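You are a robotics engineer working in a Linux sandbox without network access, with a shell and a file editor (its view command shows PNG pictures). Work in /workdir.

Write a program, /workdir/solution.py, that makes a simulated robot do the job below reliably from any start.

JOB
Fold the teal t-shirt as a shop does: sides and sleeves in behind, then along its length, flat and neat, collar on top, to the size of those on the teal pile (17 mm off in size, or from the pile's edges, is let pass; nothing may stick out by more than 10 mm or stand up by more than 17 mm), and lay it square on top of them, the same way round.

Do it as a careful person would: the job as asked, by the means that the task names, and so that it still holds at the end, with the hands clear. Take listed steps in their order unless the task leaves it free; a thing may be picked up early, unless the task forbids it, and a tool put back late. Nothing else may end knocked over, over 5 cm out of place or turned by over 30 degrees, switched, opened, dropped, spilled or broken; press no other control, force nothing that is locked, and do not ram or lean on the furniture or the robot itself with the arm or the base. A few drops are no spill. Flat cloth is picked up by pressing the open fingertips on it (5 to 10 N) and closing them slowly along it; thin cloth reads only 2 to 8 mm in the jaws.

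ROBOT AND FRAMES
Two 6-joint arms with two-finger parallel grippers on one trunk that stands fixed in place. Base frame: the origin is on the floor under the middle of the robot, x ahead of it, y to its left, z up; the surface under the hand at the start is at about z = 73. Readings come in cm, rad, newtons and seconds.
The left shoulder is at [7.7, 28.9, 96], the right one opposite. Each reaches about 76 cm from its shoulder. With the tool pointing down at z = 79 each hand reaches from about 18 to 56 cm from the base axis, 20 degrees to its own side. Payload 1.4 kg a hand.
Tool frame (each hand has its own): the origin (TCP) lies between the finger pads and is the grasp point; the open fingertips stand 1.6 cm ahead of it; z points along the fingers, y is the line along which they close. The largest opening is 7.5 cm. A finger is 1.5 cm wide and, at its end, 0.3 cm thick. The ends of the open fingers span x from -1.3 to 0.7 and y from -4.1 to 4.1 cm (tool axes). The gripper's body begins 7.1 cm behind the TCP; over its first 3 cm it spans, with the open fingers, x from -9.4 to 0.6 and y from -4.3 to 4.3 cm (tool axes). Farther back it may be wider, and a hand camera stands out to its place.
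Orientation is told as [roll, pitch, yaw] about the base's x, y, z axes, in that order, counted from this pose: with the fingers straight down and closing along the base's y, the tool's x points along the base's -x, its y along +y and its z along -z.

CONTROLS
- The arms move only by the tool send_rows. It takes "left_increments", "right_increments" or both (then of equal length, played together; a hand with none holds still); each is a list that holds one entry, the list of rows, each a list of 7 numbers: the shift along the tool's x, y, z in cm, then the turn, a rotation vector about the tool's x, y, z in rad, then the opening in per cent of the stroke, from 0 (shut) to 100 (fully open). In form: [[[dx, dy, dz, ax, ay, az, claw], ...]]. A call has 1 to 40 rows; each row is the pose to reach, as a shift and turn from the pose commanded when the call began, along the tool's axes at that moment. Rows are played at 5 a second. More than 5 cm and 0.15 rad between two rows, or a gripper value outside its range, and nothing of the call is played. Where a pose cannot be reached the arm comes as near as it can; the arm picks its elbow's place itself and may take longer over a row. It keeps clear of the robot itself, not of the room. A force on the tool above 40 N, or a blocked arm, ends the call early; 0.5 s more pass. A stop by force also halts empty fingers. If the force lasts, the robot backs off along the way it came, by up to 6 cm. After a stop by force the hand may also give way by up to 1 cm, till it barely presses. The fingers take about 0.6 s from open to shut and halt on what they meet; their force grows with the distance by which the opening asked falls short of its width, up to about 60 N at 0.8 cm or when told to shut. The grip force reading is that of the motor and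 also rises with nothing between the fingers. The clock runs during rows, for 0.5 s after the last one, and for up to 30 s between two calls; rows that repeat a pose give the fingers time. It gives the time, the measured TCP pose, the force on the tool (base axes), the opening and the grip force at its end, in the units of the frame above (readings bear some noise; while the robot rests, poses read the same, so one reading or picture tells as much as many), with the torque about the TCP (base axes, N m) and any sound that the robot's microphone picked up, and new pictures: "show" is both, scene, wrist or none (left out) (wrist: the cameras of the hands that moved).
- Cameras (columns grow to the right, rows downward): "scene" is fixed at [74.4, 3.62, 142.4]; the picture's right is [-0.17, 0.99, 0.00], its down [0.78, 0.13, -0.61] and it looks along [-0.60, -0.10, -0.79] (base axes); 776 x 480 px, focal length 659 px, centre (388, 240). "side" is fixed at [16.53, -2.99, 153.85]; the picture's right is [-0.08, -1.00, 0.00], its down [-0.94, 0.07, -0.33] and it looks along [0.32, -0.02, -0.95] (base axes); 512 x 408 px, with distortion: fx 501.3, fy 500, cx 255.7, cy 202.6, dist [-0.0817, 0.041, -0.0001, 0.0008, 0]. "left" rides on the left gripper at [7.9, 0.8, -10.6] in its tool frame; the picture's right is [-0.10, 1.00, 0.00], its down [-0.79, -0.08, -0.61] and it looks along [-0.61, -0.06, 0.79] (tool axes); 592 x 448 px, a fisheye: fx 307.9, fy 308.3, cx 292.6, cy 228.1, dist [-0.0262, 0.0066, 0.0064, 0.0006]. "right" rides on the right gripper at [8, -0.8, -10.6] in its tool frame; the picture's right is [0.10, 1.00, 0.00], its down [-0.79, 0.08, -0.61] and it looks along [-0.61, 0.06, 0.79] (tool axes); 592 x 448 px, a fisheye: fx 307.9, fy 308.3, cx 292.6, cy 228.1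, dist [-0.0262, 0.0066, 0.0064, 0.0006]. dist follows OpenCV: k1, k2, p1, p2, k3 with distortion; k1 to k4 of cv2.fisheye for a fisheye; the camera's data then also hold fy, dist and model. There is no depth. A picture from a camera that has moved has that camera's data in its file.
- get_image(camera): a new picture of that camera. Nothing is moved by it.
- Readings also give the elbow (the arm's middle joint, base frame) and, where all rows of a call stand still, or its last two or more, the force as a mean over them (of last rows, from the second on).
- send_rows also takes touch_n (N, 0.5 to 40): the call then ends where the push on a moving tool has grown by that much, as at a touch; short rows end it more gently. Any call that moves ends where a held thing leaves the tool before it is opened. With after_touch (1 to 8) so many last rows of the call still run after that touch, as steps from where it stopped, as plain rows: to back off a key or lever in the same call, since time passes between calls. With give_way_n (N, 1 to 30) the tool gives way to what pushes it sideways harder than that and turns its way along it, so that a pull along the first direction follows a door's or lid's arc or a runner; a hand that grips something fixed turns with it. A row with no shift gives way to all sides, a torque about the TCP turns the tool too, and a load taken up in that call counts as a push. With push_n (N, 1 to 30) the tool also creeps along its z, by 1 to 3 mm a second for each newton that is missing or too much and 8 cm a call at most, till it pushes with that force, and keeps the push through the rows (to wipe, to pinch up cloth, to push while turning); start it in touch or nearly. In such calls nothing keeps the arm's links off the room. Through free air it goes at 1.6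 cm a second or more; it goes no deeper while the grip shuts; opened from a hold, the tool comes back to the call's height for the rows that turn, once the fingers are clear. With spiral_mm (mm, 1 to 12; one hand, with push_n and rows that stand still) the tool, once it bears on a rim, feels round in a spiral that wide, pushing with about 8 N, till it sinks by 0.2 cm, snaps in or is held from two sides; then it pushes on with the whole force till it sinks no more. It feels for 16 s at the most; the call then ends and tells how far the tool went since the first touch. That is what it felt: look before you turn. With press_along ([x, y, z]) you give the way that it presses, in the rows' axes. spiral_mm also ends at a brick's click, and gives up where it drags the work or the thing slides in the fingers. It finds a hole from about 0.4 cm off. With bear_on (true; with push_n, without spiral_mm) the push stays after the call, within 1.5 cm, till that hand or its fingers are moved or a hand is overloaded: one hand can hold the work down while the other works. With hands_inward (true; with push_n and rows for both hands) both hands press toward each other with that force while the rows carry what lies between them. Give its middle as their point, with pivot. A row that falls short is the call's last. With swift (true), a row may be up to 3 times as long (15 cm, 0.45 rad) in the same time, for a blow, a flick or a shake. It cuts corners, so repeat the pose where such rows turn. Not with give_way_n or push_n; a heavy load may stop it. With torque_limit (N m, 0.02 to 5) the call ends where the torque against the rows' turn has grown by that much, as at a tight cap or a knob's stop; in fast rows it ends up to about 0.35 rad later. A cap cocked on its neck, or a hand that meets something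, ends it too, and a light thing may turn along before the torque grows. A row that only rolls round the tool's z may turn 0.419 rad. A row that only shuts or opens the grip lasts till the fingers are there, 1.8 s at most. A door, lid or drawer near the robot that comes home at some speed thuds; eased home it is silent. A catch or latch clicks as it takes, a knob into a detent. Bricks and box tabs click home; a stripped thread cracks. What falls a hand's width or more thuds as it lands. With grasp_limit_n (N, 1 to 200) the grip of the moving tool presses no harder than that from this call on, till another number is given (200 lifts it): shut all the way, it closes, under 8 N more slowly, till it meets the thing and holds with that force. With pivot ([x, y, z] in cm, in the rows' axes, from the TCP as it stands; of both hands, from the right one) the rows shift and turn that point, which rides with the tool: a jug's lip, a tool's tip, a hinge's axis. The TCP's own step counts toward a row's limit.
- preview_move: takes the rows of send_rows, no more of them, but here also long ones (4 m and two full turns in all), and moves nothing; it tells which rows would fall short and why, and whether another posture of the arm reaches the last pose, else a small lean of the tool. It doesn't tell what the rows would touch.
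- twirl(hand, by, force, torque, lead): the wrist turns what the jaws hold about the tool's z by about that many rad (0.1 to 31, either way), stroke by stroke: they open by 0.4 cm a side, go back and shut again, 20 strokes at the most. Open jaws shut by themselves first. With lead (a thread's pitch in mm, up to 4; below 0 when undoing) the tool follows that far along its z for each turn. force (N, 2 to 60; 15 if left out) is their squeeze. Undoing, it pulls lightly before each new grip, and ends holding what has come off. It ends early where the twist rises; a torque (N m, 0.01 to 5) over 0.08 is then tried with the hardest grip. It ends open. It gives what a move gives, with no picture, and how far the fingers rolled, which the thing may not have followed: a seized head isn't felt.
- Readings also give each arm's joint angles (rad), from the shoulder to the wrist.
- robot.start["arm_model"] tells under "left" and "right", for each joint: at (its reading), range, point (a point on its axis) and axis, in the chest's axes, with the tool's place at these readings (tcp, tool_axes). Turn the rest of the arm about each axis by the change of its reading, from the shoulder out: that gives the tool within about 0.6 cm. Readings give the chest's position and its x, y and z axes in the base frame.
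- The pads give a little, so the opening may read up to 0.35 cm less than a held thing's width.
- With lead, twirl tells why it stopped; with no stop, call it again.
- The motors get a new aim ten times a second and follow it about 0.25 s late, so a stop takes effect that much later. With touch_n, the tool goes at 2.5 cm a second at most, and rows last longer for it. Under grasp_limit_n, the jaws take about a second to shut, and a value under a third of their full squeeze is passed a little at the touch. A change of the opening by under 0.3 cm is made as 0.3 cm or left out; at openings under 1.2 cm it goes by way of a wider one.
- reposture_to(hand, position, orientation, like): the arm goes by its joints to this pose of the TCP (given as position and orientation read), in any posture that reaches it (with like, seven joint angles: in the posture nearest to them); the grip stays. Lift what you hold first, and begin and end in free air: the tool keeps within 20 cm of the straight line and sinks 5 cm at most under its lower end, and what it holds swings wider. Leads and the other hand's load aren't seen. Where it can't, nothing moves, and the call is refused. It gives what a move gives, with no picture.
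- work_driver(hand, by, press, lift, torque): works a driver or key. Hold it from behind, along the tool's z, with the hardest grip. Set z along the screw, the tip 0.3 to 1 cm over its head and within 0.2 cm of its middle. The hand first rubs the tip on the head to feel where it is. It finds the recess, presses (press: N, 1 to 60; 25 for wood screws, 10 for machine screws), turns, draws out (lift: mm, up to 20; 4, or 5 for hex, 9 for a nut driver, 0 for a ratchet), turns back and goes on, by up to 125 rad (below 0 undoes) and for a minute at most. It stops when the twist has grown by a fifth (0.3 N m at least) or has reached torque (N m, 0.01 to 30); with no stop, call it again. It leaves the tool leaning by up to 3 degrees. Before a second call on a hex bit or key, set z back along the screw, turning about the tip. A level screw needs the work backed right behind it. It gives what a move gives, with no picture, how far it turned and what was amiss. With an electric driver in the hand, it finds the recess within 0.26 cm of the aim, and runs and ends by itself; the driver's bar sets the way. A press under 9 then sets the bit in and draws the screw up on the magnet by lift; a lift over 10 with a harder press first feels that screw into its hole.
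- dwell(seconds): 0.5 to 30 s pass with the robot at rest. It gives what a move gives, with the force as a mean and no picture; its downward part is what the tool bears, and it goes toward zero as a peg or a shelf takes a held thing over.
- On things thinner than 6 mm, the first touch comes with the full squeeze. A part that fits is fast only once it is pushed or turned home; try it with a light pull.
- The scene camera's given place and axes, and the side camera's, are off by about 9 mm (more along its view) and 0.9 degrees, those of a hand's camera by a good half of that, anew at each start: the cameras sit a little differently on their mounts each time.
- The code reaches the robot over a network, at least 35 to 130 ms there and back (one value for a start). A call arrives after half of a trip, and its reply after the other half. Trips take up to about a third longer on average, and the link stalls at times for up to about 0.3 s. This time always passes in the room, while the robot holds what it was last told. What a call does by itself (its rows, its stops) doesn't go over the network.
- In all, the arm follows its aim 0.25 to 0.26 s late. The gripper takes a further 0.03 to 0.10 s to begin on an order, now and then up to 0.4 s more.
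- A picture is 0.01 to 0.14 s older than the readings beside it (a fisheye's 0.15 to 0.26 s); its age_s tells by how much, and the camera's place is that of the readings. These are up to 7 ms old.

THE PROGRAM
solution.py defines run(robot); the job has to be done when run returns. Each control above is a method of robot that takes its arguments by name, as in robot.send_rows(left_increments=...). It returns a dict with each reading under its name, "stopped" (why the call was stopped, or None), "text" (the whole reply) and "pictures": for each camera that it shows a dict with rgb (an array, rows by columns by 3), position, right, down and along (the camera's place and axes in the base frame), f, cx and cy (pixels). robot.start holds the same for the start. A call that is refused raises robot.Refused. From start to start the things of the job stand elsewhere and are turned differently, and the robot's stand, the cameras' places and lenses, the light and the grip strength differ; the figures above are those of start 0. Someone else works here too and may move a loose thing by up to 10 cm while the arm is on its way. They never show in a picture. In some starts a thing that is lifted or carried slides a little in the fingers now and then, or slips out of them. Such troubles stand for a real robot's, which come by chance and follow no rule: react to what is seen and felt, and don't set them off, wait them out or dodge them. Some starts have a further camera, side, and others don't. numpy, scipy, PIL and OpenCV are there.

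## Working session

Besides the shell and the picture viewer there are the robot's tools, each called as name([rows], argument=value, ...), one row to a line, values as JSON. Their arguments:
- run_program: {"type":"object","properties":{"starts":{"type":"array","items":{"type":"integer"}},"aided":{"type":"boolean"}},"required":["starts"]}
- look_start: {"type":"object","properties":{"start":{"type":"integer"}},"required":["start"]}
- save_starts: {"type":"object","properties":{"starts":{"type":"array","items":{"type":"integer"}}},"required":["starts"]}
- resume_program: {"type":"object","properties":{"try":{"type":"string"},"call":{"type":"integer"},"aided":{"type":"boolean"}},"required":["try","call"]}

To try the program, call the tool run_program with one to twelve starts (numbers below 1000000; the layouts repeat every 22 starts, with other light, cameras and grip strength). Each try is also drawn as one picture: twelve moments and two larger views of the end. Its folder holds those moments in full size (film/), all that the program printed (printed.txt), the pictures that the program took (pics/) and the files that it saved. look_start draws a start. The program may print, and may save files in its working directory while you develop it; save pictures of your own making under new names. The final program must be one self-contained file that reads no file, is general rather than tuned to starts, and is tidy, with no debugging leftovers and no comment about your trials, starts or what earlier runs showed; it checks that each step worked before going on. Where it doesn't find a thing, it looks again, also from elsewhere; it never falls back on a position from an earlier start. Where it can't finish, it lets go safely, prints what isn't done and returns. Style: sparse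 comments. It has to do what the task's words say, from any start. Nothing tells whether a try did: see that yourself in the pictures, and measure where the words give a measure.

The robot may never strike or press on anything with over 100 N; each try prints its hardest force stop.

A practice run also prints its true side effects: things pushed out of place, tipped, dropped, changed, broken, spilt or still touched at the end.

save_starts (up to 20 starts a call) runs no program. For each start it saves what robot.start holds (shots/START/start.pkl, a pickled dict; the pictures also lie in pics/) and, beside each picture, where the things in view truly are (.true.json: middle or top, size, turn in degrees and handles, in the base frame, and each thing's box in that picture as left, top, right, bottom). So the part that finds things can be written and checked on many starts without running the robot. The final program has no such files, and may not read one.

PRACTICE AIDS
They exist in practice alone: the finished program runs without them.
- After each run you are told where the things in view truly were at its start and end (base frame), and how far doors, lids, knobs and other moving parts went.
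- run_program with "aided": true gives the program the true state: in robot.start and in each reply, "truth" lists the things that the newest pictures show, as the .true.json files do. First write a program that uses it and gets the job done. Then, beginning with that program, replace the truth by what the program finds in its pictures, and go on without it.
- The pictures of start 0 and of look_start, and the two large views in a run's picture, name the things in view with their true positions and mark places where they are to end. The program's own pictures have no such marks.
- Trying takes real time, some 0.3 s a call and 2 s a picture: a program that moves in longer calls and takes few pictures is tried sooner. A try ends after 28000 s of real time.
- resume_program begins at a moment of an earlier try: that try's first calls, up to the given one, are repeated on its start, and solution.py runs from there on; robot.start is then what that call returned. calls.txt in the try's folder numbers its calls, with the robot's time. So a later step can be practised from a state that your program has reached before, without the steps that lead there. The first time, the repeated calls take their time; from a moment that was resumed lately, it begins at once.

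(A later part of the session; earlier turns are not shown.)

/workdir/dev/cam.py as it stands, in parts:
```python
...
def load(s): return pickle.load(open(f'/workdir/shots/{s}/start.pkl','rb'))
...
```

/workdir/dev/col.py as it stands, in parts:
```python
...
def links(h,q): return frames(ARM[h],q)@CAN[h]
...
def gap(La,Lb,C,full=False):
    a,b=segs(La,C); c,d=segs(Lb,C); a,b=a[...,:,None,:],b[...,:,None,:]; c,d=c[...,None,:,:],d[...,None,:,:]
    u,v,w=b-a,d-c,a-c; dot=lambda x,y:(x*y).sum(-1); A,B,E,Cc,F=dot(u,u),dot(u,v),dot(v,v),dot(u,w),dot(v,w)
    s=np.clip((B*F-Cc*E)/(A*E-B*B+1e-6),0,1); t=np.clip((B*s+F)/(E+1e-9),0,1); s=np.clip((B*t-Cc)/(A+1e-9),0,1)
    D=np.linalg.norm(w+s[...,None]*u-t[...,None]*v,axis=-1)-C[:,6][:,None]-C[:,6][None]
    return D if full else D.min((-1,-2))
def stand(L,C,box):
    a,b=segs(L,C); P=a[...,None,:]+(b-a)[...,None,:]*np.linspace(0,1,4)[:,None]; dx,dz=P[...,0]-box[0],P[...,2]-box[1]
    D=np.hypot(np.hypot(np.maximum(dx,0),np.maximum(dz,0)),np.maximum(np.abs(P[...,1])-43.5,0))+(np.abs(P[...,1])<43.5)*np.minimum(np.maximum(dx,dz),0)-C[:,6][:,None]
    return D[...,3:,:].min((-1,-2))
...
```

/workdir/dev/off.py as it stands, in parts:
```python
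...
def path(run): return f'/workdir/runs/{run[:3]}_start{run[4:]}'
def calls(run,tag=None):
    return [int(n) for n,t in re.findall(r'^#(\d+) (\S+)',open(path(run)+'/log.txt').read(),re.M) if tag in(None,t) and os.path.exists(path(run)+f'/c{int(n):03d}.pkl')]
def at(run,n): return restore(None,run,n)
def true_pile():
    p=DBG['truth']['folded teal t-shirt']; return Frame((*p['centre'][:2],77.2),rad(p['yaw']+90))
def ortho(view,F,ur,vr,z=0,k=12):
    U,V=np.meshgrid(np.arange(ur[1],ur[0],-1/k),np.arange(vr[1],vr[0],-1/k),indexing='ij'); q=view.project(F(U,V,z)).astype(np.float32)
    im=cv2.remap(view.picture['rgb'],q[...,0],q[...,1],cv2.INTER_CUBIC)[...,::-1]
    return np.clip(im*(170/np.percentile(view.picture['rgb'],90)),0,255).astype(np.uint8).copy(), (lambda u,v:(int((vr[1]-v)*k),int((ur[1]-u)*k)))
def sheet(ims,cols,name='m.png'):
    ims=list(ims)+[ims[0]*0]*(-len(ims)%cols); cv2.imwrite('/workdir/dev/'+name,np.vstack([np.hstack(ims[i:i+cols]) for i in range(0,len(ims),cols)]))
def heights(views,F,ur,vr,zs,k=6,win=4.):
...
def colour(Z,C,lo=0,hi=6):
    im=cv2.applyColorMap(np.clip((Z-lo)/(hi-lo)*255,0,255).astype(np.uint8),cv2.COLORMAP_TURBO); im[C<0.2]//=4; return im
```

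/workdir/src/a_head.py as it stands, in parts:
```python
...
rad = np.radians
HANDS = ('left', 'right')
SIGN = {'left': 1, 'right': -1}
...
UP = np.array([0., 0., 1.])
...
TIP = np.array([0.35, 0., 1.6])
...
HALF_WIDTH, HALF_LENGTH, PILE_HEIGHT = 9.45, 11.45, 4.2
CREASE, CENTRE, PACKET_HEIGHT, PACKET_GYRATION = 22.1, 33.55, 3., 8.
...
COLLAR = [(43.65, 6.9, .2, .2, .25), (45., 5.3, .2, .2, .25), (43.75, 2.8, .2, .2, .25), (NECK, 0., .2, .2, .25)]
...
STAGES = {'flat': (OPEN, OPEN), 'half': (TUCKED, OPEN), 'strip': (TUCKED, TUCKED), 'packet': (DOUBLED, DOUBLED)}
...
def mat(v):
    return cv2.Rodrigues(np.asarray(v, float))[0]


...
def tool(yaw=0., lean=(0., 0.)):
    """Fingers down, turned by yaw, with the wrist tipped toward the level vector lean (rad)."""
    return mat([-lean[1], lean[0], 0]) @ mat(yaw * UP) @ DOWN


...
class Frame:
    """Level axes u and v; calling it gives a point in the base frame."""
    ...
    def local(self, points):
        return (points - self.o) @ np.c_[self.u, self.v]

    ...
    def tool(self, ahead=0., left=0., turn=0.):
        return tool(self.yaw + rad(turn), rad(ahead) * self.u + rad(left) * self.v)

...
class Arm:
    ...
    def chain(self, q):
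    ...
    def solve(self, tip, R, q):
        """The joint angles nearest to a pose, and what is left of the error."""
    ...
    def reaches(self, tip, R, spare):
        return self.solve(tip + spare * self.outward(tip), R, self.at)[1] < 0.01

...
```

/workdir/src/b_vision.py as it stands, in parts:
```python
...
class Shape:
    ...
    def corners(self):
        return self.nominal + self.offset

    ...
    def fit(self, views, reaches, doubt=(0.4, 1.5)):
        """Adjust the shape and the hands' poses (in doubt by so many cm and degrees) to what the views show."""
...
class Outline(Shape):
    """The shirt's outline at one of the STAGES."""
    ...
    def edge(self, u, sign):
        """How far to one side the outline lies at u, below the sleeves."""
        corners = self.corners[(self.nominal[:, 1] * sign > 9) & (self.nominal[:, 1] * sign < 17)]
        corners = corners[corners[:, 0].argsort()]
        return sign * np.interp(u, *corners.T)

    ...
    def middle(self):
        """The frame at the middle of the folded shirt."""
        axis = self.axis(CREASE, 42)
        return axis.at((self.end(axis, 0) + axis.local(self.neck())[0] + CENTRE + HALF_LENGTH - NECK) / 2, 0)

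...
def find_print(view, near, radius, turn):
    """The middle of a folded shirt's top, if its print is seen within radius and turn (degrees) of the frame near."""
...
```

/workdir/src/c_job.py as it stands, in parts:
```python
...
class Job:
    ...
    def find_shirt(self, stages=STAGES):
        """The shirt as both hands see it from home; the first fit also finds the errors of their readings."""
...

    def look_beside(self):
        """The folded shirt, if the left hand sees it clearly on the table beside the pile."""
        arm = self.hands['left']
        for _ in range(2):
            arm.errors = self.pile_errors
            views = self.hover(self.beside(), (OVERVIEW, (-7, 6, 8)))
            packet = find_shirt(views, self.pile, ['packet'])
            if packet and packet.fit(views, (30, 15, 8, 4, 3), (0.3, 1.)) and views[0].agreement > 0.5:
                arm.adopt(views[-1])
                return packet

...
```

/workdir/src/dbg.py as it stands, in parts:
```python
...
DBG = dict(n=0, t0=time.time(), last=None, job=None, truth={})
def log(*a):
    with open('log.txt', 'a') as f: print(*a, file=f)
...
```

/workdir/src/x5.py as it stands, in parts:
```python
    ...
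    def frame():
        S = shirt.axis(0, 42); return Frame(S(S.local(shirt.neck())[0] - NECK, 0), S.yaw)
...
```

View /workdir/dev/m.png

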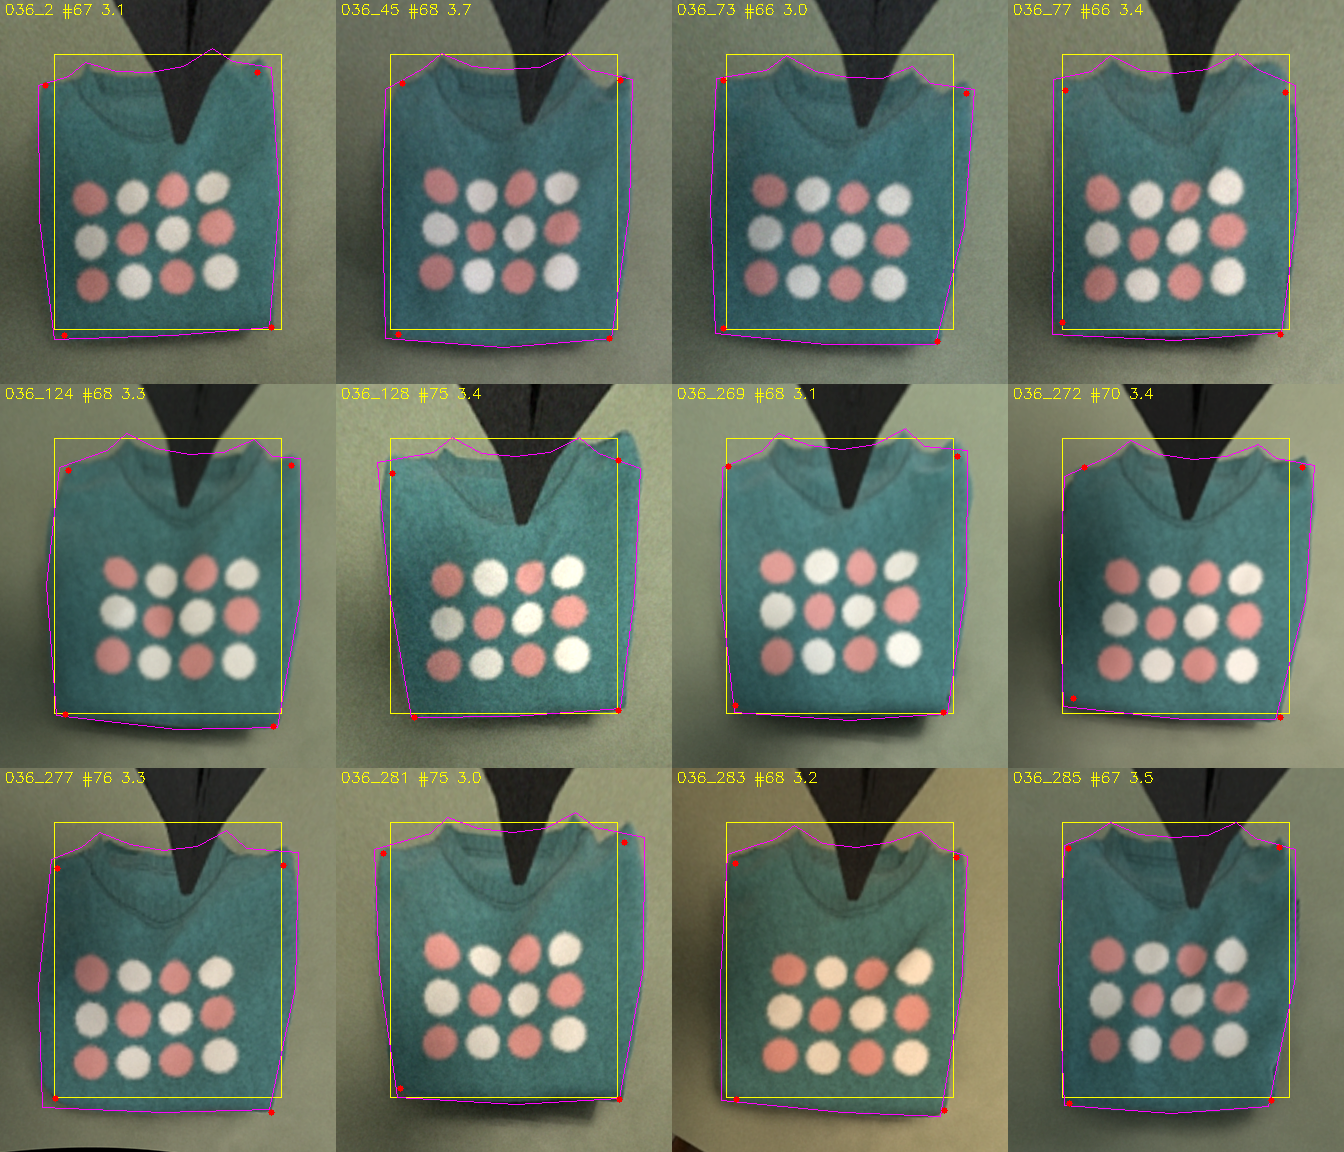

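```bash
cd /workdir && python3 - <<'E'
import pickle
d=pickle.load(open('runs/036_start281/c075.pkl','rb'))
for t in d['r']['truth']: print(t)
E
for d in runs/036_*; do echo -n "$(basename $d) "; grep '^REL' $d/log.txt | tail -1 | cut -c5- | sed -e 's/centre.*corners//' -e 's/neck.*top/top/'; done; cat dev/t26.py dev/t33.py
```

```text
{'name': 'teal t-shirt', 'centre': [40.2, 55.5, 78.3], 'corners': [[34.6, 67.5, 78.8], [27.2, 50.8, 78.3], [47.0, 42.7, 79.1], [53.4, 61.8, 78.2]], 'top_z': 80.2, 'own_corners': [[48.1, 53.6, 78.1], [46.1, 49.6, 78.0], [40.1, 51.1, 78.1], [40.1, 59.7, 78.0]], 'lies_open': 0.32, 'neck': [51.4, 51.2, 77.3]}
{'name': 'folded teal t-shirt', 'centre': [41.5, 55.6, 76.1], 'size': [18.9, 22.9, 2.1], 'yaw': -111.0, 'tilt': 0, 'foot_top_z': [75.1, 77.2]}
{'name': 'folded teal t-shirt', 'centre': [42.1, 54.8, 74.0], 'size': [18.9, 22.9, 2.1], 'yaw': -114.0, 'tilt': 0, 'foot_top_z': [72.8, 75.2]}
036_start124  [[-11.5, 8.6, 1.3], [-12.5, -8.8, 1.0], [9.2, -10.3, 1.3], [8.8, 8.3, 0.2]] top 3.3
036_start128  [[-11.8, 7.4, 1.7], [-11.2, -9.5, 1.6], [9.6, -9.5, 2.9], [8.6, 9.3, 2.2]] top 3.4
036_start2  [[8.9, 10.2, 1.3], [-12.0, 8.6, 0.9], [-11.3, -8.6, 0.5], [10.0, -7.5, 1.8]] top 3.1
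036_start269  [[-10.8, 8.7, 1.4], [-11.4, -8.6, 1.0], [10.0, -9.8, 1.4], [9.1, 9.3, 0.7]] top 3.1
036_start272  [[9.0, 7.6, 0.6], [-10.2, 8.5, 1.1], [-11.8, -8.7, 1.3], [9.0, -10.6, 2.7]] top 3.4
036_start277  [[7.6, 9.2, 1.0], [-11.5, 9.4, 0.2], [-12.7, -8.6, 0.5], [7.9, -9.6, 2.0]] top 3.3
036_start281  [[-10.7, 8.6, 1.6], [-11.6, -9.6, 1.1], [9.8, -10.1, 1.9], [8.9, 10.1, 1.0]] top 3.0
036_start283  [[8.0, 8.7, 1.3], [-11.6, 8.6, 1.5], [-12.6, -8.7, 0.4], [8.5, -9.7, 1.8]] top 3.2
036_start285  [[-12.0, 8.9, 1.3], [-11.7, -7.9, 1.3], [9.4, -8.6, 0.9], [9.3, 8.9, 0.9]] top 3.5
036_start45  [[9.1, 8.4, 0.3], [-11.9, 8.8, 1.8], [-12.2, -8.8, 1.1], [9.3, -9.7, 1.5]] top 3.7
036_start73  [[9.3, 9.7, 1.0], [-11.4, 9.7, 1.1], [-12.4, -8.2, 2.5], [8.2, -10.6, 1.8]] top 3.0
036_start77  [[8.5, 9.2, 1.4], [-10.9, 9.5, 1.6], [-11.8, -8.7, 2.2], [8.3, -9.1, 1.3]] top 3.4
exec(open('/workdir/dev/off.py').read())
def nums(s): return np.array([float(x) for x in re.findall(r'-?\d+\.?\d*(?:e-?\d+)?',s)])
for run in sum((runs(r) for r in sys.argv[1].split(',')),[]):
    T=open(path(run)+'/log.txt').read(); fl=calls(run,'fold_length')
    if len(fl)<2: continue
    fits=re.findall(r'FIT (\w+) (\w+) (\[.*?\]) (\S+) cpu.*?du (\[.*?\]).*?dv (\[.*?\])',T,re.S)
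    def shape(f):
        o=Outline(f[1],Frame(nums(f[2]),rad(float(f[3])))); o.offset=np.c_[nums(f[4]),nums(f[5])]; return o
    i=max(i for i,f in enumerate(fits) if f[0]=='fold_length'); a,l,p=shape(fits[i-1]),shape(fits[i]),shape(fits[i+1])
    S=a.axis(0,42); L=l.axis(0,15)
    blk=T[T.index(f'#{fl[-1]-1} pinch'):].split('\n')[1:3]; g=[S.local(nums(b)[:3]) for b in blk]
    blk=T[T.index(f'#{fl[-1]+1} fold_length'):].split('\n')[1:3]; e=[nums(b)[:3] for b in blk]
    c=p.frame(*p.corners[[1,-1]].T); skew=np.degrees(np.arctan2(*(c[0]-c[1])[1::-1]))+90
    J=at(run,fl[-1]); t=DBG['truth']['teal t-shirt']; hem=np.array(t['own_corners'][:2])
    A=p.axis(CREASE,42)
    print(run,'S %.1f Sl %.1f Su %.1f L %.1f'%tuple(np.degrees([S.yaw,a.axis(0,15).yaw,a.axis(25,42).yaw,L.yaw])),'grip',g[0].round(1),g[1].round(1),'du %.1f'%(g[0][0]-g[1][0]),'hem v %.1f'%S.local(L(0,0))[1],'| crease yaw %.1f'%skew,'axis %.1f'%((np.degrees(A.yaw))%360-180),'shear %.1f'%(skew-((np.degrees(A.yaw))%360-180)),'w',[round(float(p.edge(u,1)+p.edge(u,-1)),1) for u in (23,32,42)])
exec(open('/workdir/dev/off.py').read())
def nums(s): return np.array([float(x) for x in re.findall(r'-?\d+\.?\d*(?:e-?\d+)?',s)])
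ims=[]
for run in sum((runs(r) for r in sys.argv[1].split(',')),[]):
  T=open(path(run)+'/log.txt').read()
  for n in calls(run,'scoop')[:1]:
    hs=[k for k in calls(run,'hover') if k<n][-2:]; views=[at(run,k).views[0] for k in hs]; J=at(run,hs[-1])
    p=find_shirt(views,J.pile,['packet']); p.fit(views,(30,15,8,4,3),(0.3,1.)); S=p.middle()
    im,g=ortho(views[0],S,(-15,14),(-13,13),1.5,11); cv2.putText(im,run+f' #{n}',(4,14),0,0.5,(0,255,255),1)
    C=S.local(p.frame(*p.corners.T)); cv2.polylines(im,[np.array([g(*c) for c in C])],True,(0,255,255),1); ims.append(im)
    t=DBG['truth']['teal t-shirt']; print(run,C[1],C[-1],'com',S.local(np.array(t['centre'])),'top',t['top_z'])
sheet(ims,6)
```

```bash
cd /workdir && cat > dev/t43.py <<'E'
exec(open('/workdir/dev/off.py').read())
def nums(s): return np.array([float(x) for x in re.findall(r'-?\d+\.?\d*(?:e-?\d+)?',s)])
rows=[]
for run in sum((runs(r) for r in sys.argv[1].split(',')),[]):
    T=open(path(run)+'/log.txt').read()
    fits=re.findall(r'FIT (\w+) (flat|half|strip|packet) (\[.*?\]) (\S+) cpu.*?du (\[.*?\]).*?dv (\[.*?\])',T,re.S)
    def shape(f):
        o=Outline(f[1],Frame(nums(f[2]),rad(float(f[3])))); o.offset=np.c_[nums(f[4]),nums(f[5])]; return o
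    def last(c,s,i=-1): 
        x=[f for f in fits if f[0]==c and f[1]==s]; return shape(x[i]) if x else None
    h,s,p,b=last('aim','half'),last('aim','strip'),last('find_shirt','packet'),last('look_beside','packet',0)
    if not(h and s and p and b): continue
    w=lambda o,us:[o.edge(u,1)+o.edge(u,-1) for u in us]
    J=at(run,[n for n in calls(run,'hover')][-1]); t=DBG['truth']['teal t-shirt']; c=true_pile().local(np.array(t['corners'])); sh=c[c[:,0]>0]; cr=c[c[:,0]<0]
    r=np.r_[[h.edge(u,1) for u in (0,10,21,32,42)],w(s,(0,10,21,32,42)),w(p,(23,32,42)),w(b,(23,32,42)),np.linalg.norm(cr[0]-cr[1]),np.linalg.norm(sh[0]-sh[1])]; rows.append(r)
    f=lambda x:' '.join('%4.1f'%y for y in x)
    print('%-8s'%run,'half',f(r[:5]),'| strip',f(r[5:10]),'| home',f(r[10:13]),'| beside',f(r[13:16]),'| true',f(r[16:]))
R=np.array(rows)
for r in (R.mean(0),R.std(0)): print('%-8s'%'','half',f(r[:5]),'| strip',f(r[5:10]),'| home',f(r[10:13]),'| beside',f(r[13:16]),'| true',f(r[16:]))
E
python3 dev/t43.py 035,036; python3 dev/t43.py 034 | tail -2
```

```text
035_2    half  8.2  9.1  9.1  9.6 10.2 | strip 17.6 18.0 18.0 18.4 19.0 | home 19.9 20.8 19.9 | beside 19.4 21.0 19.7 | true 19.0 18.9
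035_20   half  8.2  8.8  8.8  9.0  9.3 | strip 18.0 17.9 17.8 17.6 18.6 | home 19.6 21.4 19.1 | beside 19.2 20.5 20.9 | true 18.7 17.2
035_72   half  6.0  7.2  8.0  8.2  8.2 | strip 15.4 16.1 16.9 16.7 17.0 | home 18.5 20.1 17.8 | beside 17.5 19.6 18.1 | true 17.3 17.6
035_73   half  8.3  8.5  8.4  8.5  8.6 | strip 17.5 18.1 18.0 18.3 18.7 | home 20.1 20.4 19.8 | beside 19.0 20.1 19.6 | true 18.2 19.3
035_76   half  8.4  8.4  8.2  8.4  8.8 | strip 17.8 17.2 17.3 17.6 18.4 | home 18.7 20.0 20.0 | beside 18.3 20.0 19.9 | true 17.2 18.3
035_77   half  8.3  8.9  9.3  9.6 10.1 | strip 16.5 17.5 18.5 18.5 18.9 | home 20.0 21.2 20.8 | beside 19.7 21.7 21.3 | true 18.5 20.1
035_79   half  9.3  9.4  9.1  9.5  9.8 | strip 18.5 18.7 18.5 18.8 19.2 | home 20.1 20.6 20.4 | beside 19.5 20.8 20.0 | true 18.6 19.4
035_100  half  8.5  8.9  8.8  9.1  9.4 | strip 18.2 17.3 16.9 17.3 17.6 | home 18.6 20.1 19.6 | beside 19.0 20.3 20.1 | true 17.2 18.5
035_124  half  9.0  9.0  9.0  9.4 10.0 | strip 17.6 17.3 17.5 17.5 18.1 | home 18.7 19.5 19.3 | beside 18.5 19.4 19.8 | true 17.3 17.2
035_126  half  8.8  8.9  8.5  8.8  9.1 | strip 15.4 16.7 17.3 17.9 18.4 | home 18.9 20.6 19.3 | beside 19.0 20.6 19.2 | true 17.1 18.8
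036_2    half  8.6  9.0  8.9  8.9  9.6 | strip 16.2 17.2 17.3 17.3 18.0 | home 18.7 19.4 19.0 | beside 18.1 19.4 18.8 | true 17.2 17.8
036_45   half  8.3  8.7  8.9  9.0  9.9 | strip 16.9 17.2 17.3 17.7 18.8 | home 18.9 20.6 19.3 | beside 18.9 19.7 19.5 | true 17.5 18.2
036_73   half  8.5  8.9  8.6  8.8  8.9 | strip 17.7 17.3 17.5 18.1 19.0 | home 19.1 20.3 20.2 | beside 19.1 20.4 19.7 | true 17.9 20.3
036_77   half  8.3  8.5  8.6  9.0  9.5 | strip 18.2 17.9 17.5 18.0 18.5 | home 19.5 19.8 19.2 | beside 19.3 19.7 19.1 | true 18.2 18.4
036_124  half  8.1  8.4  8.3  8.5  8.7 | strip 16.4 17.4 17.2 17.9 18.5 | home 18.6 21.2 19.2 | beside 18.5 20.3 20.1 | true 17.4 18.6
036_128  half  7.5  8.4  8.5  8.6  8.9 | strip 14.9 17.0 16.8 17.1 17.4 | home 18.9 20.2 19.4 | beside 18.3 19.9 20.5 | true 16.9 18.9
036_269  half  8.1  8.4  8.2  8.8  9.0 | strip 16.8 17.0 16.9 17.5 18.3 | home 18.4 19.9 19.1 | beside 18.4 20.0 19.5 | true 17.3 19.1
036_272  half  7.5  8.1  8.0  8.5  9.0 | strip 15.6 16.5 17.2 18.1 18.5 | home 18.5 21.1 19.3 | beside 18.0 19.9 20.6 | true 17.3 18.2
036_277  half  8.0  8.8  9.1  9.6 10.2 | strip 18.4 18.3 18.0 18.0 18.7 | home 19.7 20.7 20.2 | beside 19.3 20.8 19.8 | true 18.1 18.8
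036_281  half  8.3  8.9  9.3  9.8 10.1 | strip 17.3 18.0 18.3 18.6 19.5 | home 19.6 21.4 20.9 | beside 19.6 21.3 21.4 | true 18.3 20.1
036_283  half  5.7  6.9  7.9  8.0  7.9 | strip 14.8 16.4 17.4 17.8 18.5 | home 18.3 19.2 19.1 | beside 18.2 19.7 18.9 | true 17.3 18.4
036_285  half  8.4  8.4  8.3  8.5  8.8 | strip 17.8 17.3 16.8 17.0 17.4 | home 18.5 19.4 18.7 | beside 18.0 19.6 18.9 | true 16.8 17.5
         half  8.2  8.6  8.7  9.0  9.3 | strip 17.0 17.4 17.5 17.8 18.4 | home 19.1 20.4 19.5 | beside 18.8 20.2 19.8 | true 17.7 18.6
         half  0.8  0.6  0.4  0.5  0.7 | strip  1.1  0.6  0.5  0.5  0.6 | home  0.6  0.7  0.7 | beside  0.6  0.6  0.8 | true  0.6  0.9
         half  8.1  8.5  8.7  9.0  9.4 | strip 17.2 17.6 17.9 18.3 18.9 | home 19.1 20.3 19.8 | beside 19.1 20.6 20.2 | true 18.1 19.2
         half  0.7  0.6  0.4  0.4  0.5 | strip  0.6  0.4  0.3  0.3  0.4 | home  1.0  0.5  0.5 | beside  0.7  0.8  1.0 | true  0.8  0.8
```

```bash
cd /workdir && cat > dev/t44.py <<'E'
exec(open('/workdir/dev/off.py').read())
ims=[]
for run in sum((runs(r) for r in sys.argv[1].split(',')),[]):
    T=open(path(run)+'/log.txt').read(); sc=[int(n) for n in re.findall(r'^#(\d+) scoop',T,re.M)]; sl=[int(n) for n in re.findall(r'^#(\d+) slide',T,re.M)]
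    if not sc: continue
    def top(n): at(run,n); return DBG['truth']['teal t-shirt']['top_z']
    hv=calls(run,'hover'); gh=[n for n in calls(run,'go_home') if n<sc[0]]
    hs=[k for k in hv if k<sc[0]][-2:]
    print(run,'homes',[round(top(n)-73,1) for n in gh[-4:]],'beside %.1f'%(top(hs[-1])-73),'pile',[round(top(n)-77.2,1) for n in hv if n>sc[0]])
    if len(sys.argv)>2:
        views=[at(run,k).views[0] for k in hs]; J=at(run,hs[-1])
        p=find_shirt(views,J.pile,['packet']); p.fit(views,(30,15,8,4,3),(0.3,1.)); S=p.middle()
        Z,C=heights(views,S,(-14,14),(-12,12),np.arange(-0.5,4.6,0.15),8,5.); im=colour(Z,C,0,4.5); cv2.putText(im,run+' %.1f'%(top(hs[-1])-73),(4,14),0,0.45,(255,255,255),1)
        ims+=[im,ortho(views[0],S,(-14,14),(-12,12),2,8)[0]]
if ims: sheet(ims,8)
E
python3 dev/t44.py 035; python3 dev/t44.py 036 1
```

```text
035_2 homes [2.8, 2.9, 2.8, 3.6] beside 3.7 pile [3.2, 3.1, 3.1, 3.1]
035_20 homes [2.5, 2.6, 2.6, 4.6] beside 4.6 pile [3.8, 3.8, 3.7]
035_72 homes [3.4, 3.3, 3.2, 4.0] beside 3.7 pile [3.2, 3.3, 3.2]
035_73 homes [2.5, 2.4, 2.4, 3.9] beside 3.7 pile [3.0, 3.1, 3.0, 3.0]
035_76 homes [3.1, 2.9, 2.9, 3.9] beside 3.7 pile [3.4, 3.3, 3.3, 3.2]
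035_77 homes [1.9, 2.9, 2.9, 3.5] beside 3.3 pile [3.1, 3.1, 3.1]
035_79 homes [2.2, 2.6, 2.6, 3.5] beside 3.3 pile [2.8, 2.8, 2.7]
035_100 homes [2.5, 3.4, 3.3, 3.8] beside 3.5 pile [3.5, 3.5, 3.0]
035_124 homes [2.6, 2.7, 2.7, 3.8] beside 3.6 pile [3.3, 3.2, 3.2]
035_126 homes [2.3, 3.5, 3.5, 3.6] beside 3.5 pile [3.0, 2.9, 2.9, 2.9]
036_2 homes [2.3, 3.1, 3.1, 3.7] beside 3.4 pile [3.1, 3.1]
036_45 homes [2.8, 2.8, 2.7, 4.1] beside 4.2 pile [3.7, 3.7]
036_73 homes [2.4, 2.5, 2.4, 3.8] beside 3.8 pile [3.7, 3.0]
036_77 homes [2.2, 2.5, 2.5, 4.2] beside 3.9 pile [3.7, 3.4]
036_124 homes [2.9, 2.7, 2.7, 4.2] beside 4.2 pile [3.3, 3.3]
036_128 homes [2.6, 3.5, 3.3, 3.9] beside 3.7 pile [3.4, 3.4, 3.4]
036_269 homes [3.1, 3.8, 3.7, 3.7] beside 3.2 pile [3.2, 3.1]
036_272 homes [2.1, 2.7, 2.5, 4.7] beside 4.8 pile [3.4, 3.4]
036_277 homes [2.3, 2.9, 2.9, 4.3] beside 4.0 pile [3.5, 3.3]
036_281 homes [1.8, 2.5, 2.5, 4.0] beside 3.9 pile [3.1, 3.1, 3.0]
036_283 homes [3.2, 3.1, 3.2, 3.7] beside 3.5 pile [3.2, 3.2]
036_285 homes [2.4, 3.0, 3.0, 3.7] beside 3.8 pile [4.0, 3.5]
```

View /workdir/dev/m.png

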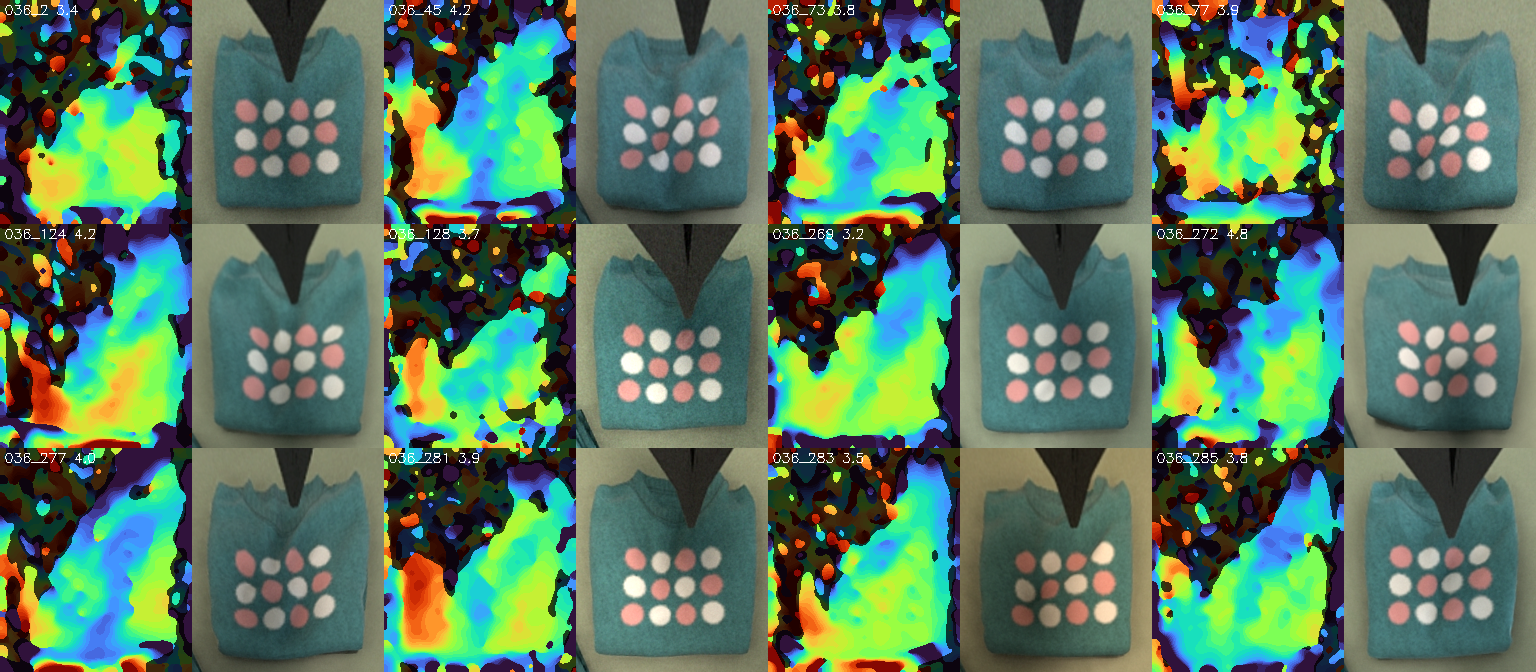

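```bash
cd /workdir && cat > dev/t45.py <<'E'
exec(open('/workdir/dev/off.py').read())
D=[]
for run in sum((runs(r) for r in sys.argv[1].split(',')),[]):
    T=open(path(run)+'/log.txt').read(); tw=[int(n) for n in re.findall(r'^#(\d+) (?:tow|draw)',T,re.M)]
    if not tw: continue
    hs=[n for n in calls(run,'hover') if n>tw[0]]
    for n in sorted({hs[0],hs[-1]}):
        J=at(run,n); t=DBG['truth']['teal t-shirt']; Q=true_pile(); P=J.pile; v=J.views[0]
        top=find_print(v,P.at(0,0,PACKET_HEIGHT),14,45); c=Q.local(np.array(t['corners'])); d=c-c.mean(0); o=np.argsort(np.arctan2(d[:,1],d[:,0]))
        D.append((run,v,P,top,c[o],np.array(t['corners'])[o,2]-77.2,Q.local(np.array(t['neck'])),np.r_[Q.local(P.o),np.degrees((P.yaw-Q.yaw+np.pi)%(2*np.pi)-np.pi)]))
print('pile est',np.mean([d[-1] for d in D],0),np.std([d[-1] for d in D],0)); print('z',np.mean([d[5] for d in D],0))
def half(rc,rm,rs): return [(CREASE,0.,1.5,.1,1.8),(CREASE,HALF_WIDTH,1.5,1.,rc),(32.,HALF_WIDTH,.1,1.,rm),(42.5,HALF_WIDTH,.6,1.,rs)]+COLLAR
for L,R in [((1.5,.9,.6),(1.5,.9,.6)),((1.5,1.2,.8),(1.5,1.2,1.5)),((1.5,1.4,1.),(1.5,1.4,1.9)),((1.5,1.3,1.2),(1.5,1.3,1.2))]:
    SOL.STAGES['packet']=(half(*L),half(*R)); E=[]
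    for run,v,P,top,c,z,neck,_ in D:
        s=Outline('packet',top.at(-CENTRE,0,-PACKET_HEIGHT)).fit([v],(15,8,4,3),(0.01,0.03)); M=s.middle(); C=P.local(s.frame(*s.corners.T))
        yaw=np.degrees(np.arctan2(*(c[1]+c[2]-c[0]-c[3])[::-1]))
        E.append(np.r_[(C[[-1,-3,3,1]]-c).ravel(),P.local(M.o)-c.mean(0)-[1.15,0],np.degrees(M.yaw-P.yaw)-yaw,(P.local(s.neck())-neck),C[2,1]-C[-2,1],v.agreement])
    print(L,R,'(nearR, farR, farL, nearL | mid yaw | neck | w ag)\n ',np.mean(E,0),'\n ',np.std(E,0))
E
python3 dev/t45.py 035,036
```

```text
pile est [ 0.08  0.01 -0.22] [0.37 0.39 1.32]
z [1.26 1.71 0.68 1.37]
(1.5, 0.9, 0.6) (1.5, 0.9, 0.6) (nearR, farR, farL, nearL | mid yaw | neck | w ag)
  [-0.28 -0.1   0.18 -1.13 -0.02  0.76 -0.57  0.61 -0.44 -0.02 -1.18 -0.15 -0.02 20.65  0.93] 
  [0.46 0.29 0.54 0.55 0.61 0.63 0.54 0.48 0.39 0.3  1.48 0.35 0.72 0.59 0.05]
(1.5, 1.2, 0.8) (1.5, 1.2, 1.5) (nearR, farR, farL, nearL | mid yaw | neck | w ag)
  [-0.28 -0.09 -0.21 -0.69 -0.15  0.68 -0.57  0.61 -0.46  0.04 -0.68 -0.19  0.04 20.44  0.93] 
  [0.46 0.29 0.57 0.55 0.59 0.62 0.54 0.49 0.4  0.3  1.53 0.35 0.71 0.59 0.05]
(1.5, 1.4, 1.0) (1.5, 1.4, 1.9) (nearR, farR, farL, nearL | mid yaw | neck | w ag)
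  [-0.29 -0.09 -0.46 -0.52 -0.26  0.6  -0.57  0.62 -0.47  0.07 -0.55 -0.2   0.01 20.3   0.93] 
  [0.46 0.29 0.55 0.57 0.59 0.62 0.54 0.48 0.4  0.3  1.55 0.34 0.71 0.58 0.05]
(1.5, 1.3, 1.2) (1.5, 1.3, 1.2) (nearR, farR, farL, nearL | mid yaw | neck | w ag)
  [-0.29 -0.1  -0.   -0.82 -0.39  0.53 -0.59  0.61 -0.46 -0.   -1.06 -0.18  0.   20.37  0.92] 
  [0.46 0.29 0.58 0.57 0.58 0.63 0.53 0.47 0.4  0.3  1.52 0.35 0.72 0.58 0.05]
```

```bash
cd /workdir && cat > dev/t46.py <<'E'
exec(open('/workdir/dev/off.py').read())
os.chdir('/workdir')
import col, collections
from g1 import C,BOX
np.set_printoptions(precision=2, suppress=True, linewidth=200)
for run in sum((runs(r) for r in sys.argv[1].split(',')),[]):
    J=at(run,calls(run)[0]); T=open(path(run)+'/log.txt').read(); tags=dict((int(n),t) for n,t in re.findall(r'^#(\d+) (\S+)',T,re.M))
    f=open(path(run)+'/aims.pkl','rb'); D=collections.defaultdict(dict)
    while True:
        try: n,h,aim,rows=pickle.load(f)
        except EOFError: break
        D[n][h]=(aim,rows)
    cur={h:J.hands[h].at for h in HANDS}; out=[]; st=9
    for n in sorted(D):
        L={}
        for h in HANDS:
            A=J.hands[h]; A.shift,A.twist=np.zeros(3),np.zeros(6)
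            if h not in D[n]: L[h]=np.array([col.links(h,cur[h])]); continue
            q,rows=D[n][h]; p0,R0=A.chain(q)[:2]; p0=p0-R0@TIP; l=[]
            for x in rows:
                R=R0@mat(x[3:6]); q=A.solve(p0+R0@x[:3]+R@TIP,R,q)[0]; l.append(col.links(h,q))
            cur[h]=q; L[h]=np.array(l)
        G=col.gap(L['left'],L['right'],C,True); g=G.min(); st=min(st,min(col.stand(l,C,BOX).min() for l in L.values()))
        if g<1.6: i=np.unravel_index(G.argmin(),G.shape); out.append(f"#{n} {tags[n]} {g:.1f} r{i[0]}/{len(G)} {i[1]}-{i[2]}")
    F=max(np.linalg.norm([float(x) for x in m.split(',')]) for m in re.findall(r'F \[(.*?)\]',T))
    print(run,'stand %.1f'%st,'F %.0f'%F,' | '.join(out))
E
python3 dev/t46.py 036
```

```text
036_2 stand 0.5 F 18 #35 pinch 0.3 r2/3 6-6 | #36 fold_length 0.1 r0/17 6-6 | #37 fold_length 1.3 r9/12 6-6 | #38 fold_length 1.3 r0/10 6-6
036_45 stand 1.2 F 19 #37 pinch 1.1 r2/3 6-6 | #38 fold_length 0.8 r0/17 6-6
036_73 stand 1.4 F 18 #34 pinch 1.4 r2/3 6-6 | #35 fold_length 1.3 r0/17 6-6
036_77 stand 0.7 F 18 #34 pinch 0.6 r2/3 6-6 | #35 fold_length 0.3 r0/17 6-6 | #36 fold_length 1.5 r9/12 6-6 | #37 fold_length 1.1 r0/10 6-6
036_124 stand 0.6 F 17 #37 pinch -0.4 r2/3 6-6 | #38 fold_length -0.5 r0/17 6-6 | #39 fold_length 1.1 r9/12 6-6 | #40 fold_length 0.4 r0/10 6-6
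036_128 stand 0.6 F 18 #35 pinch 0.3 r2/3 6-6 | #36 fold_length 0.1 r0/17 6-6 | #38 fold_length 1.2 r0/10 6-6
036_269 stand 1.1 F 19 #36 pinch 0.2 r2/3 6-6 | #37 fold_length 0.1 r0/17 6-6 | #38 fold_length 1.3 r9/12 6-6
036_272 stand 0.9 F 16 #39 pinch 1.0 r2/3 6-6 | #40 fold_length 0.8 r0/17 6-6 | #42 fold_length 1.5 r0/10 6-6
036_277 stand 0.9 F 18 #35 pinch 0.8 r2/3 6-6 | #36 fold_length 0.6 r0/17 6-6 | #38 fold_length 1.1 r0/10 6-6
036_281 stand 1.1 F 17 #35 pinch 1.5 r2/3 6-6 | #36 fold_length 1.4 r0/17 6-6
036_283 stand 1.5 F 19 #36 pinch 0.1 r2/3 6-6 | #37 fold_length -0.2 r0/17 6-6 | #38 fold_length 1.3 r9/12 6-6 | #39 fold_length 1.1 r0/10 6-6
036_285 stand 1.1 F 17 #35 pinch 0.3 r2/3 6-6 | #36 fold_length -0.1 r0/17 6-6 | #37 fold_length 1.4 r9/12 6-6 | #38 fold_length 0.7 r0/10 6-6
```

```bash
cd /workdir && cat > dev/t47.py <<'E'
exec(open('/workdir/dev/off.py').read())
os.chdir('/workdir')
import col
from g1 import C,BOX
J=at('036_2',2); H=J.hands
for h in HANDS: H[h].shift,H[h].twist=np.zeros(3),np.zeros(6)
S=Frame((19,0,73),0.); gap=4.6
for first,lean,tilt,inw in [(45,33,5,1),(45,36,5,1),(45,39,5,1),(48,36,5,1),(50,36,5,1),(50,38,5,1),(45,36,8,1),(45,36,5,.5)]:
    def across(h, turn): return np.sin(rad(turn)) * S.u + SIGN[h] * np.cos(rad(turn)) * S.v
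    def posture(h, turn, lean, tilt, back=0.):
        return mat(-rad(back) * S.v) @ mat(rad(tilt) * np.cross(UP, across(h, turn))) @ S.tool(0, 0, -SIGN[h] * turn) @ mat([0, -rad(lean), 0])
    L={}
    for h in HANDS:
        j=S(42.5,SIGN[h]*9.)-(gap/2-.8)*across(h,first); R=posture(h,first,lean,tilt)
        q,e=H[h].solve(j-inw*gap/2*across(h,first)+1.8*UP,R,H[h].at); L[h]=col.links(h,q)
        sp=max(s for s in np.arange(-3,8,.25) if H[h].reaches(j,R,s))
    print(first,lean,tilt,inw,'gap %.1f'%col.gap(L['left'],L['right'],C),'spare',sp,np.degrees(q).round(0),np.degrees(H[h].low).round(0),np.degrees(H[h].high).round(0))
E
python3 dev/t47.py; grep -h -A2 -E '^#[0-9]+ pinch' runs/036_start124/log.txt | tail -16 | cut -c1-130
```

```text
45 33 5 1 gap 0.7 spare 3.0 [ 20.  64.  60.  27.  73. -19.] [-148.  -88.    2.  -88.    2. -118.] [173. 118. 175.  88. 178. 118.]
45 36 5 1 gap 1.5 spare 4.0 [ 20.  61.  66.  21.  72. -18.] [-148.  -88.    2.  -88.    2. -118.] [173. 118. 175.  88. 178. 118.]
45 39 5 1 gap 2.3 spare 5.25 [ 19.  59.  72.  14.  71. -18.] [-148.  -88.    2.  -88.    2. -118.] [173. 118. 175.  88. 178. 118.]
48 36 5 1 gap 2.2 spare 3.75 [ 19.  62.  65.  22.  70. -21.] [-148.  -88.    2.  -88.    2. -118.] [173. 118. 175.  88. 178. 118.]
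50 36 5 1 gap 2.6 spare 3.5 [ 19.  62.  65.  23.  69. -23.] [-148.  -88.    2.  -88.    2. -118.] [173. 118. 175.  88. 178. 118.]
50 38 5 1 gap 3.2 spare 4.25 [ 19.  60.  69.  19.  68. -23.] [-148.  -88.    2.  -88.    2. -118.] [173. 118. 175.  88. 178. 118.]
45 36 8 1 gap 2.4 spare 3.5 [ 19.  63.  64.  23.  69. -18.] [-148.  -88.    2.  -88.    2. -118.] [173. 118. 175.  88. 178. 118.]
45 36 5 0.5 gap 3.2 spare 4.0 [ 19.  63.  64.  22.  71. -19.] [-148.  -88.    2.  -88.    2. -118.] [173. 118. 175.  88. 178. 118.]
--
#33 pinch t=101.5 real=1085  
    l [60.57  7.5  73.23] err [-0.48  0.13 -0.72] [0.5 1.  0.2] F [2.0, -1.9, 11.3] w 4.6 g 0.0
    r [59.75 -9.23 73.07] err [-0.67 -0.15 -0.89] [-0.4  1.2 -0.2] F [7.6, 1.0, 10.0] w 4.52 g 0.0
#34 pinch t=108.0 real=1192  
    l [60.79  7.7  73.18] err [-0.25  0.33 -0.7 ] [0.3 0.7 0.4] F [-0.4, -0.5, 10.9] w 3.12 g 1.0
    r [59.76 -9.15 73.07] err [-0.67 -0.07 -0.81] [-0.3  1.3 -0.3] F [-5.3, -2.3, 9.6] w 3.08 g 0.2
#35 pinch t=114.8 real=1289  
    l [60.54  7.27 73.21] err [-0.51 -0.1  -0.61] [-1.   1.3 -0.1] F [3.1, -0.8, 10.3] w 1.48 g 0.7
    r [59.49 -8.6  73.13] err [-0.94  0.47 -0.69] [0.7 1.9 0. ] F [2.8, -0.3, 9.9] w 1.37 g 1.3
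#36 pinch t=116.4 real=1314  
    l [60.39  7.13 73.15] err [-0.66 -0.24 -0.61] [-1.7  1.8 -0.3] F [-6.5, 1.5, 11.3] w 0.3 g 55.0
    r [59.38 -8.48 73.05] err [-1.05  0.59 -0.7 ] [ 1.1  2.2 -0. ] F [-0.8, 0.8, 10.8] w 0.53 g 7.8
#37 pinch t=118.1 real=1347  
    l [59.24  5.67 74.31] err [-0.22 -0.05 -0.65] [-0.2  0.7 -0.1] F [14.9, -5.3, -3.0] w 0.38 g 9.4
    r [58.47 -7.5  74.17] err [-0.29 -0.02 -0.78] [-0.1  0.6  0. ] F [14.1, 2.9, -3.7] w 0.42 g 11.5
```

```bash
cd /workdir && cat > dev/t48.py <<'E'
exec(open('/workdir/dev/off.py').read())
for run in sum((runs(r) for r in sys.argv[1].split(',')),[]):
    T=open(path(run)+'/log.txt').read(); sc=[int(n) for n in re.findall(r'^#(\d+) scoop',T,re.M)]
    if not sc: continue
    hs=[k for k in calls(run,'hover') if k<sc[0]][-2:]; out=[]
    for k in hs:
        J=at(run,k); v=J.views[0]; F=find_print(v,J.pile,13,45)
        out.append('none' if not F else f"{J.pile.local(F.o)} {np.degrees(F.yaw-J.pile.yaw):.0f}")
    print(run,out)
E
python3 dev/t48.py 035,036
```

```text
035_2 ['none', 'none']
035_20 ['none', 'none']
035_72 ['none', 'none']
035_73 ['none', 'none']
035_76 ['none', 'none']
035_77 ['none', 'none']
035_79 ['none', 'none']
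035_100 ['[-0.17 -0.47] 0', 'none']
035_124 ['none', 'none']
035_126 ['none', 'none']
036_2 ['none', 'none']
036_45 ['none', 'none']
036_73 ['none', 'none']
036_77 ['[-0.62 -0.35] 3', 'none']
036_124 ['none', 'none']
036_128 ['none', 'none']
036_269 ['none', 'none']
036_272 ['none', 'none']
036_277 ['none', 'none']
036_281 ['none', 'none']
036_283 ['none', 'none']
036_285 ['none', 'none']
```

```bash
cd /workdir && grep -h "misfit" runs/03[2-6]_*/log.txt | awk '{print $2}' | sort -n | uniq -c | tail -15; grep -h -A3 "FIT aim" runs/03[56]_*/log.txt >/dev/null; python3 - <<'E'
import re,glob,collections,numpy as np
D=collections.defaultdict(list)
for f in glob.glob('/workdir/runs/03[456]_*/log.txt'):
    T=open(f).read()
    for c,s,body in re.findall(r'FIT (\w+) (\w+) .*?cpu \S+\n((?:      view.*\n)+)',T):
        a=[float(x) for x in re.findall(r'agree (\S+)',body)]
        if c=='aim': a=a[2:]
        if c=='look_beside': a=a[:1]
        D[c,s].append((min(a),f.split('/')[3]))
for k,v in D.items(): print(k,len(v),sorted(v)[:4])
E
```

```text
    209 0.0
      1 0.25
      5 0.5
      1 0.75
      1 8.25
      1 51.5
      1 79.75
      1 82.5
      1 108.75
      1 136.25
      1 137.25
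('find_pile', 'print') 58 [(0.5, '034_start77'), (0.5, '035_start77'), (0.5, '035_start77'), (0.5, '036_start77')]
('find_shirt', 'flat') 79 [(0.94, '035_start2'), (0.94, '036_start2'), (0.95, '034_start129'), (0.95, '034_start149')]
('aim', 'flat') 35 [(0.6, '035_start100'), (0.6, '036_start281'), (0.61, '034_start77'), (0.65, '034_start100')]
('find_shirt', 'half') 39 [(0.56, '035_start124'), (0.62, '035_start45'), (0.68, '035_start45'), (0.78, '035_start45')]
('aim', 'half') 34 [(0.62, '034_start25'), (0.62, '035_start124'), (0.62, '036_start128'), (0.64, '036_start124')]
('find_shirt', 'strip') 68 [(0.92, '035_start72'), (0.93, '035_start76'), (0.94, '035_start2'), (0.94, '035_start76')]
('aim', 'strip') 34 [(0.62, '034_start77'), (0.65, '036_start281'), (0.7, '034_start175'), (0.7, '036_start269')]
('fold_length', 'strip') 34 [(0.65, '036_start128'), (0.69, '035_start72'), (0.77, '034_start100'), (0.77, '034_start247')]
('find_shirt', 'packet') 37 [(0.0, '034_start77'), (0.79, '036_start272'), (0.86, '034_start77'), (0.86, '035_start77')]
('survey', 'print') 39 [(0.92, '034_start129'), (0.92, '034_start149'), (0.92, '034_start184'), (0.92, '034_start207')]
('look_beside', 'packet') 39 [(0.82, '034_start207'), (0.87, '034_start235'), (0.89, '034_start235'), (0.89, '035_start20')]
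('look_on_pile', 'packet') 60 [(0.74, '035_start73'), (0.79, '035_start2'), (0.83, '035_start79'), (0.84, '035_start124')]
('top', 'print') 39 [(0.83, '034_start235'), (0.92, '034_start235'), (0.92, '034_start77'), (1.0, '034_start0')]
```

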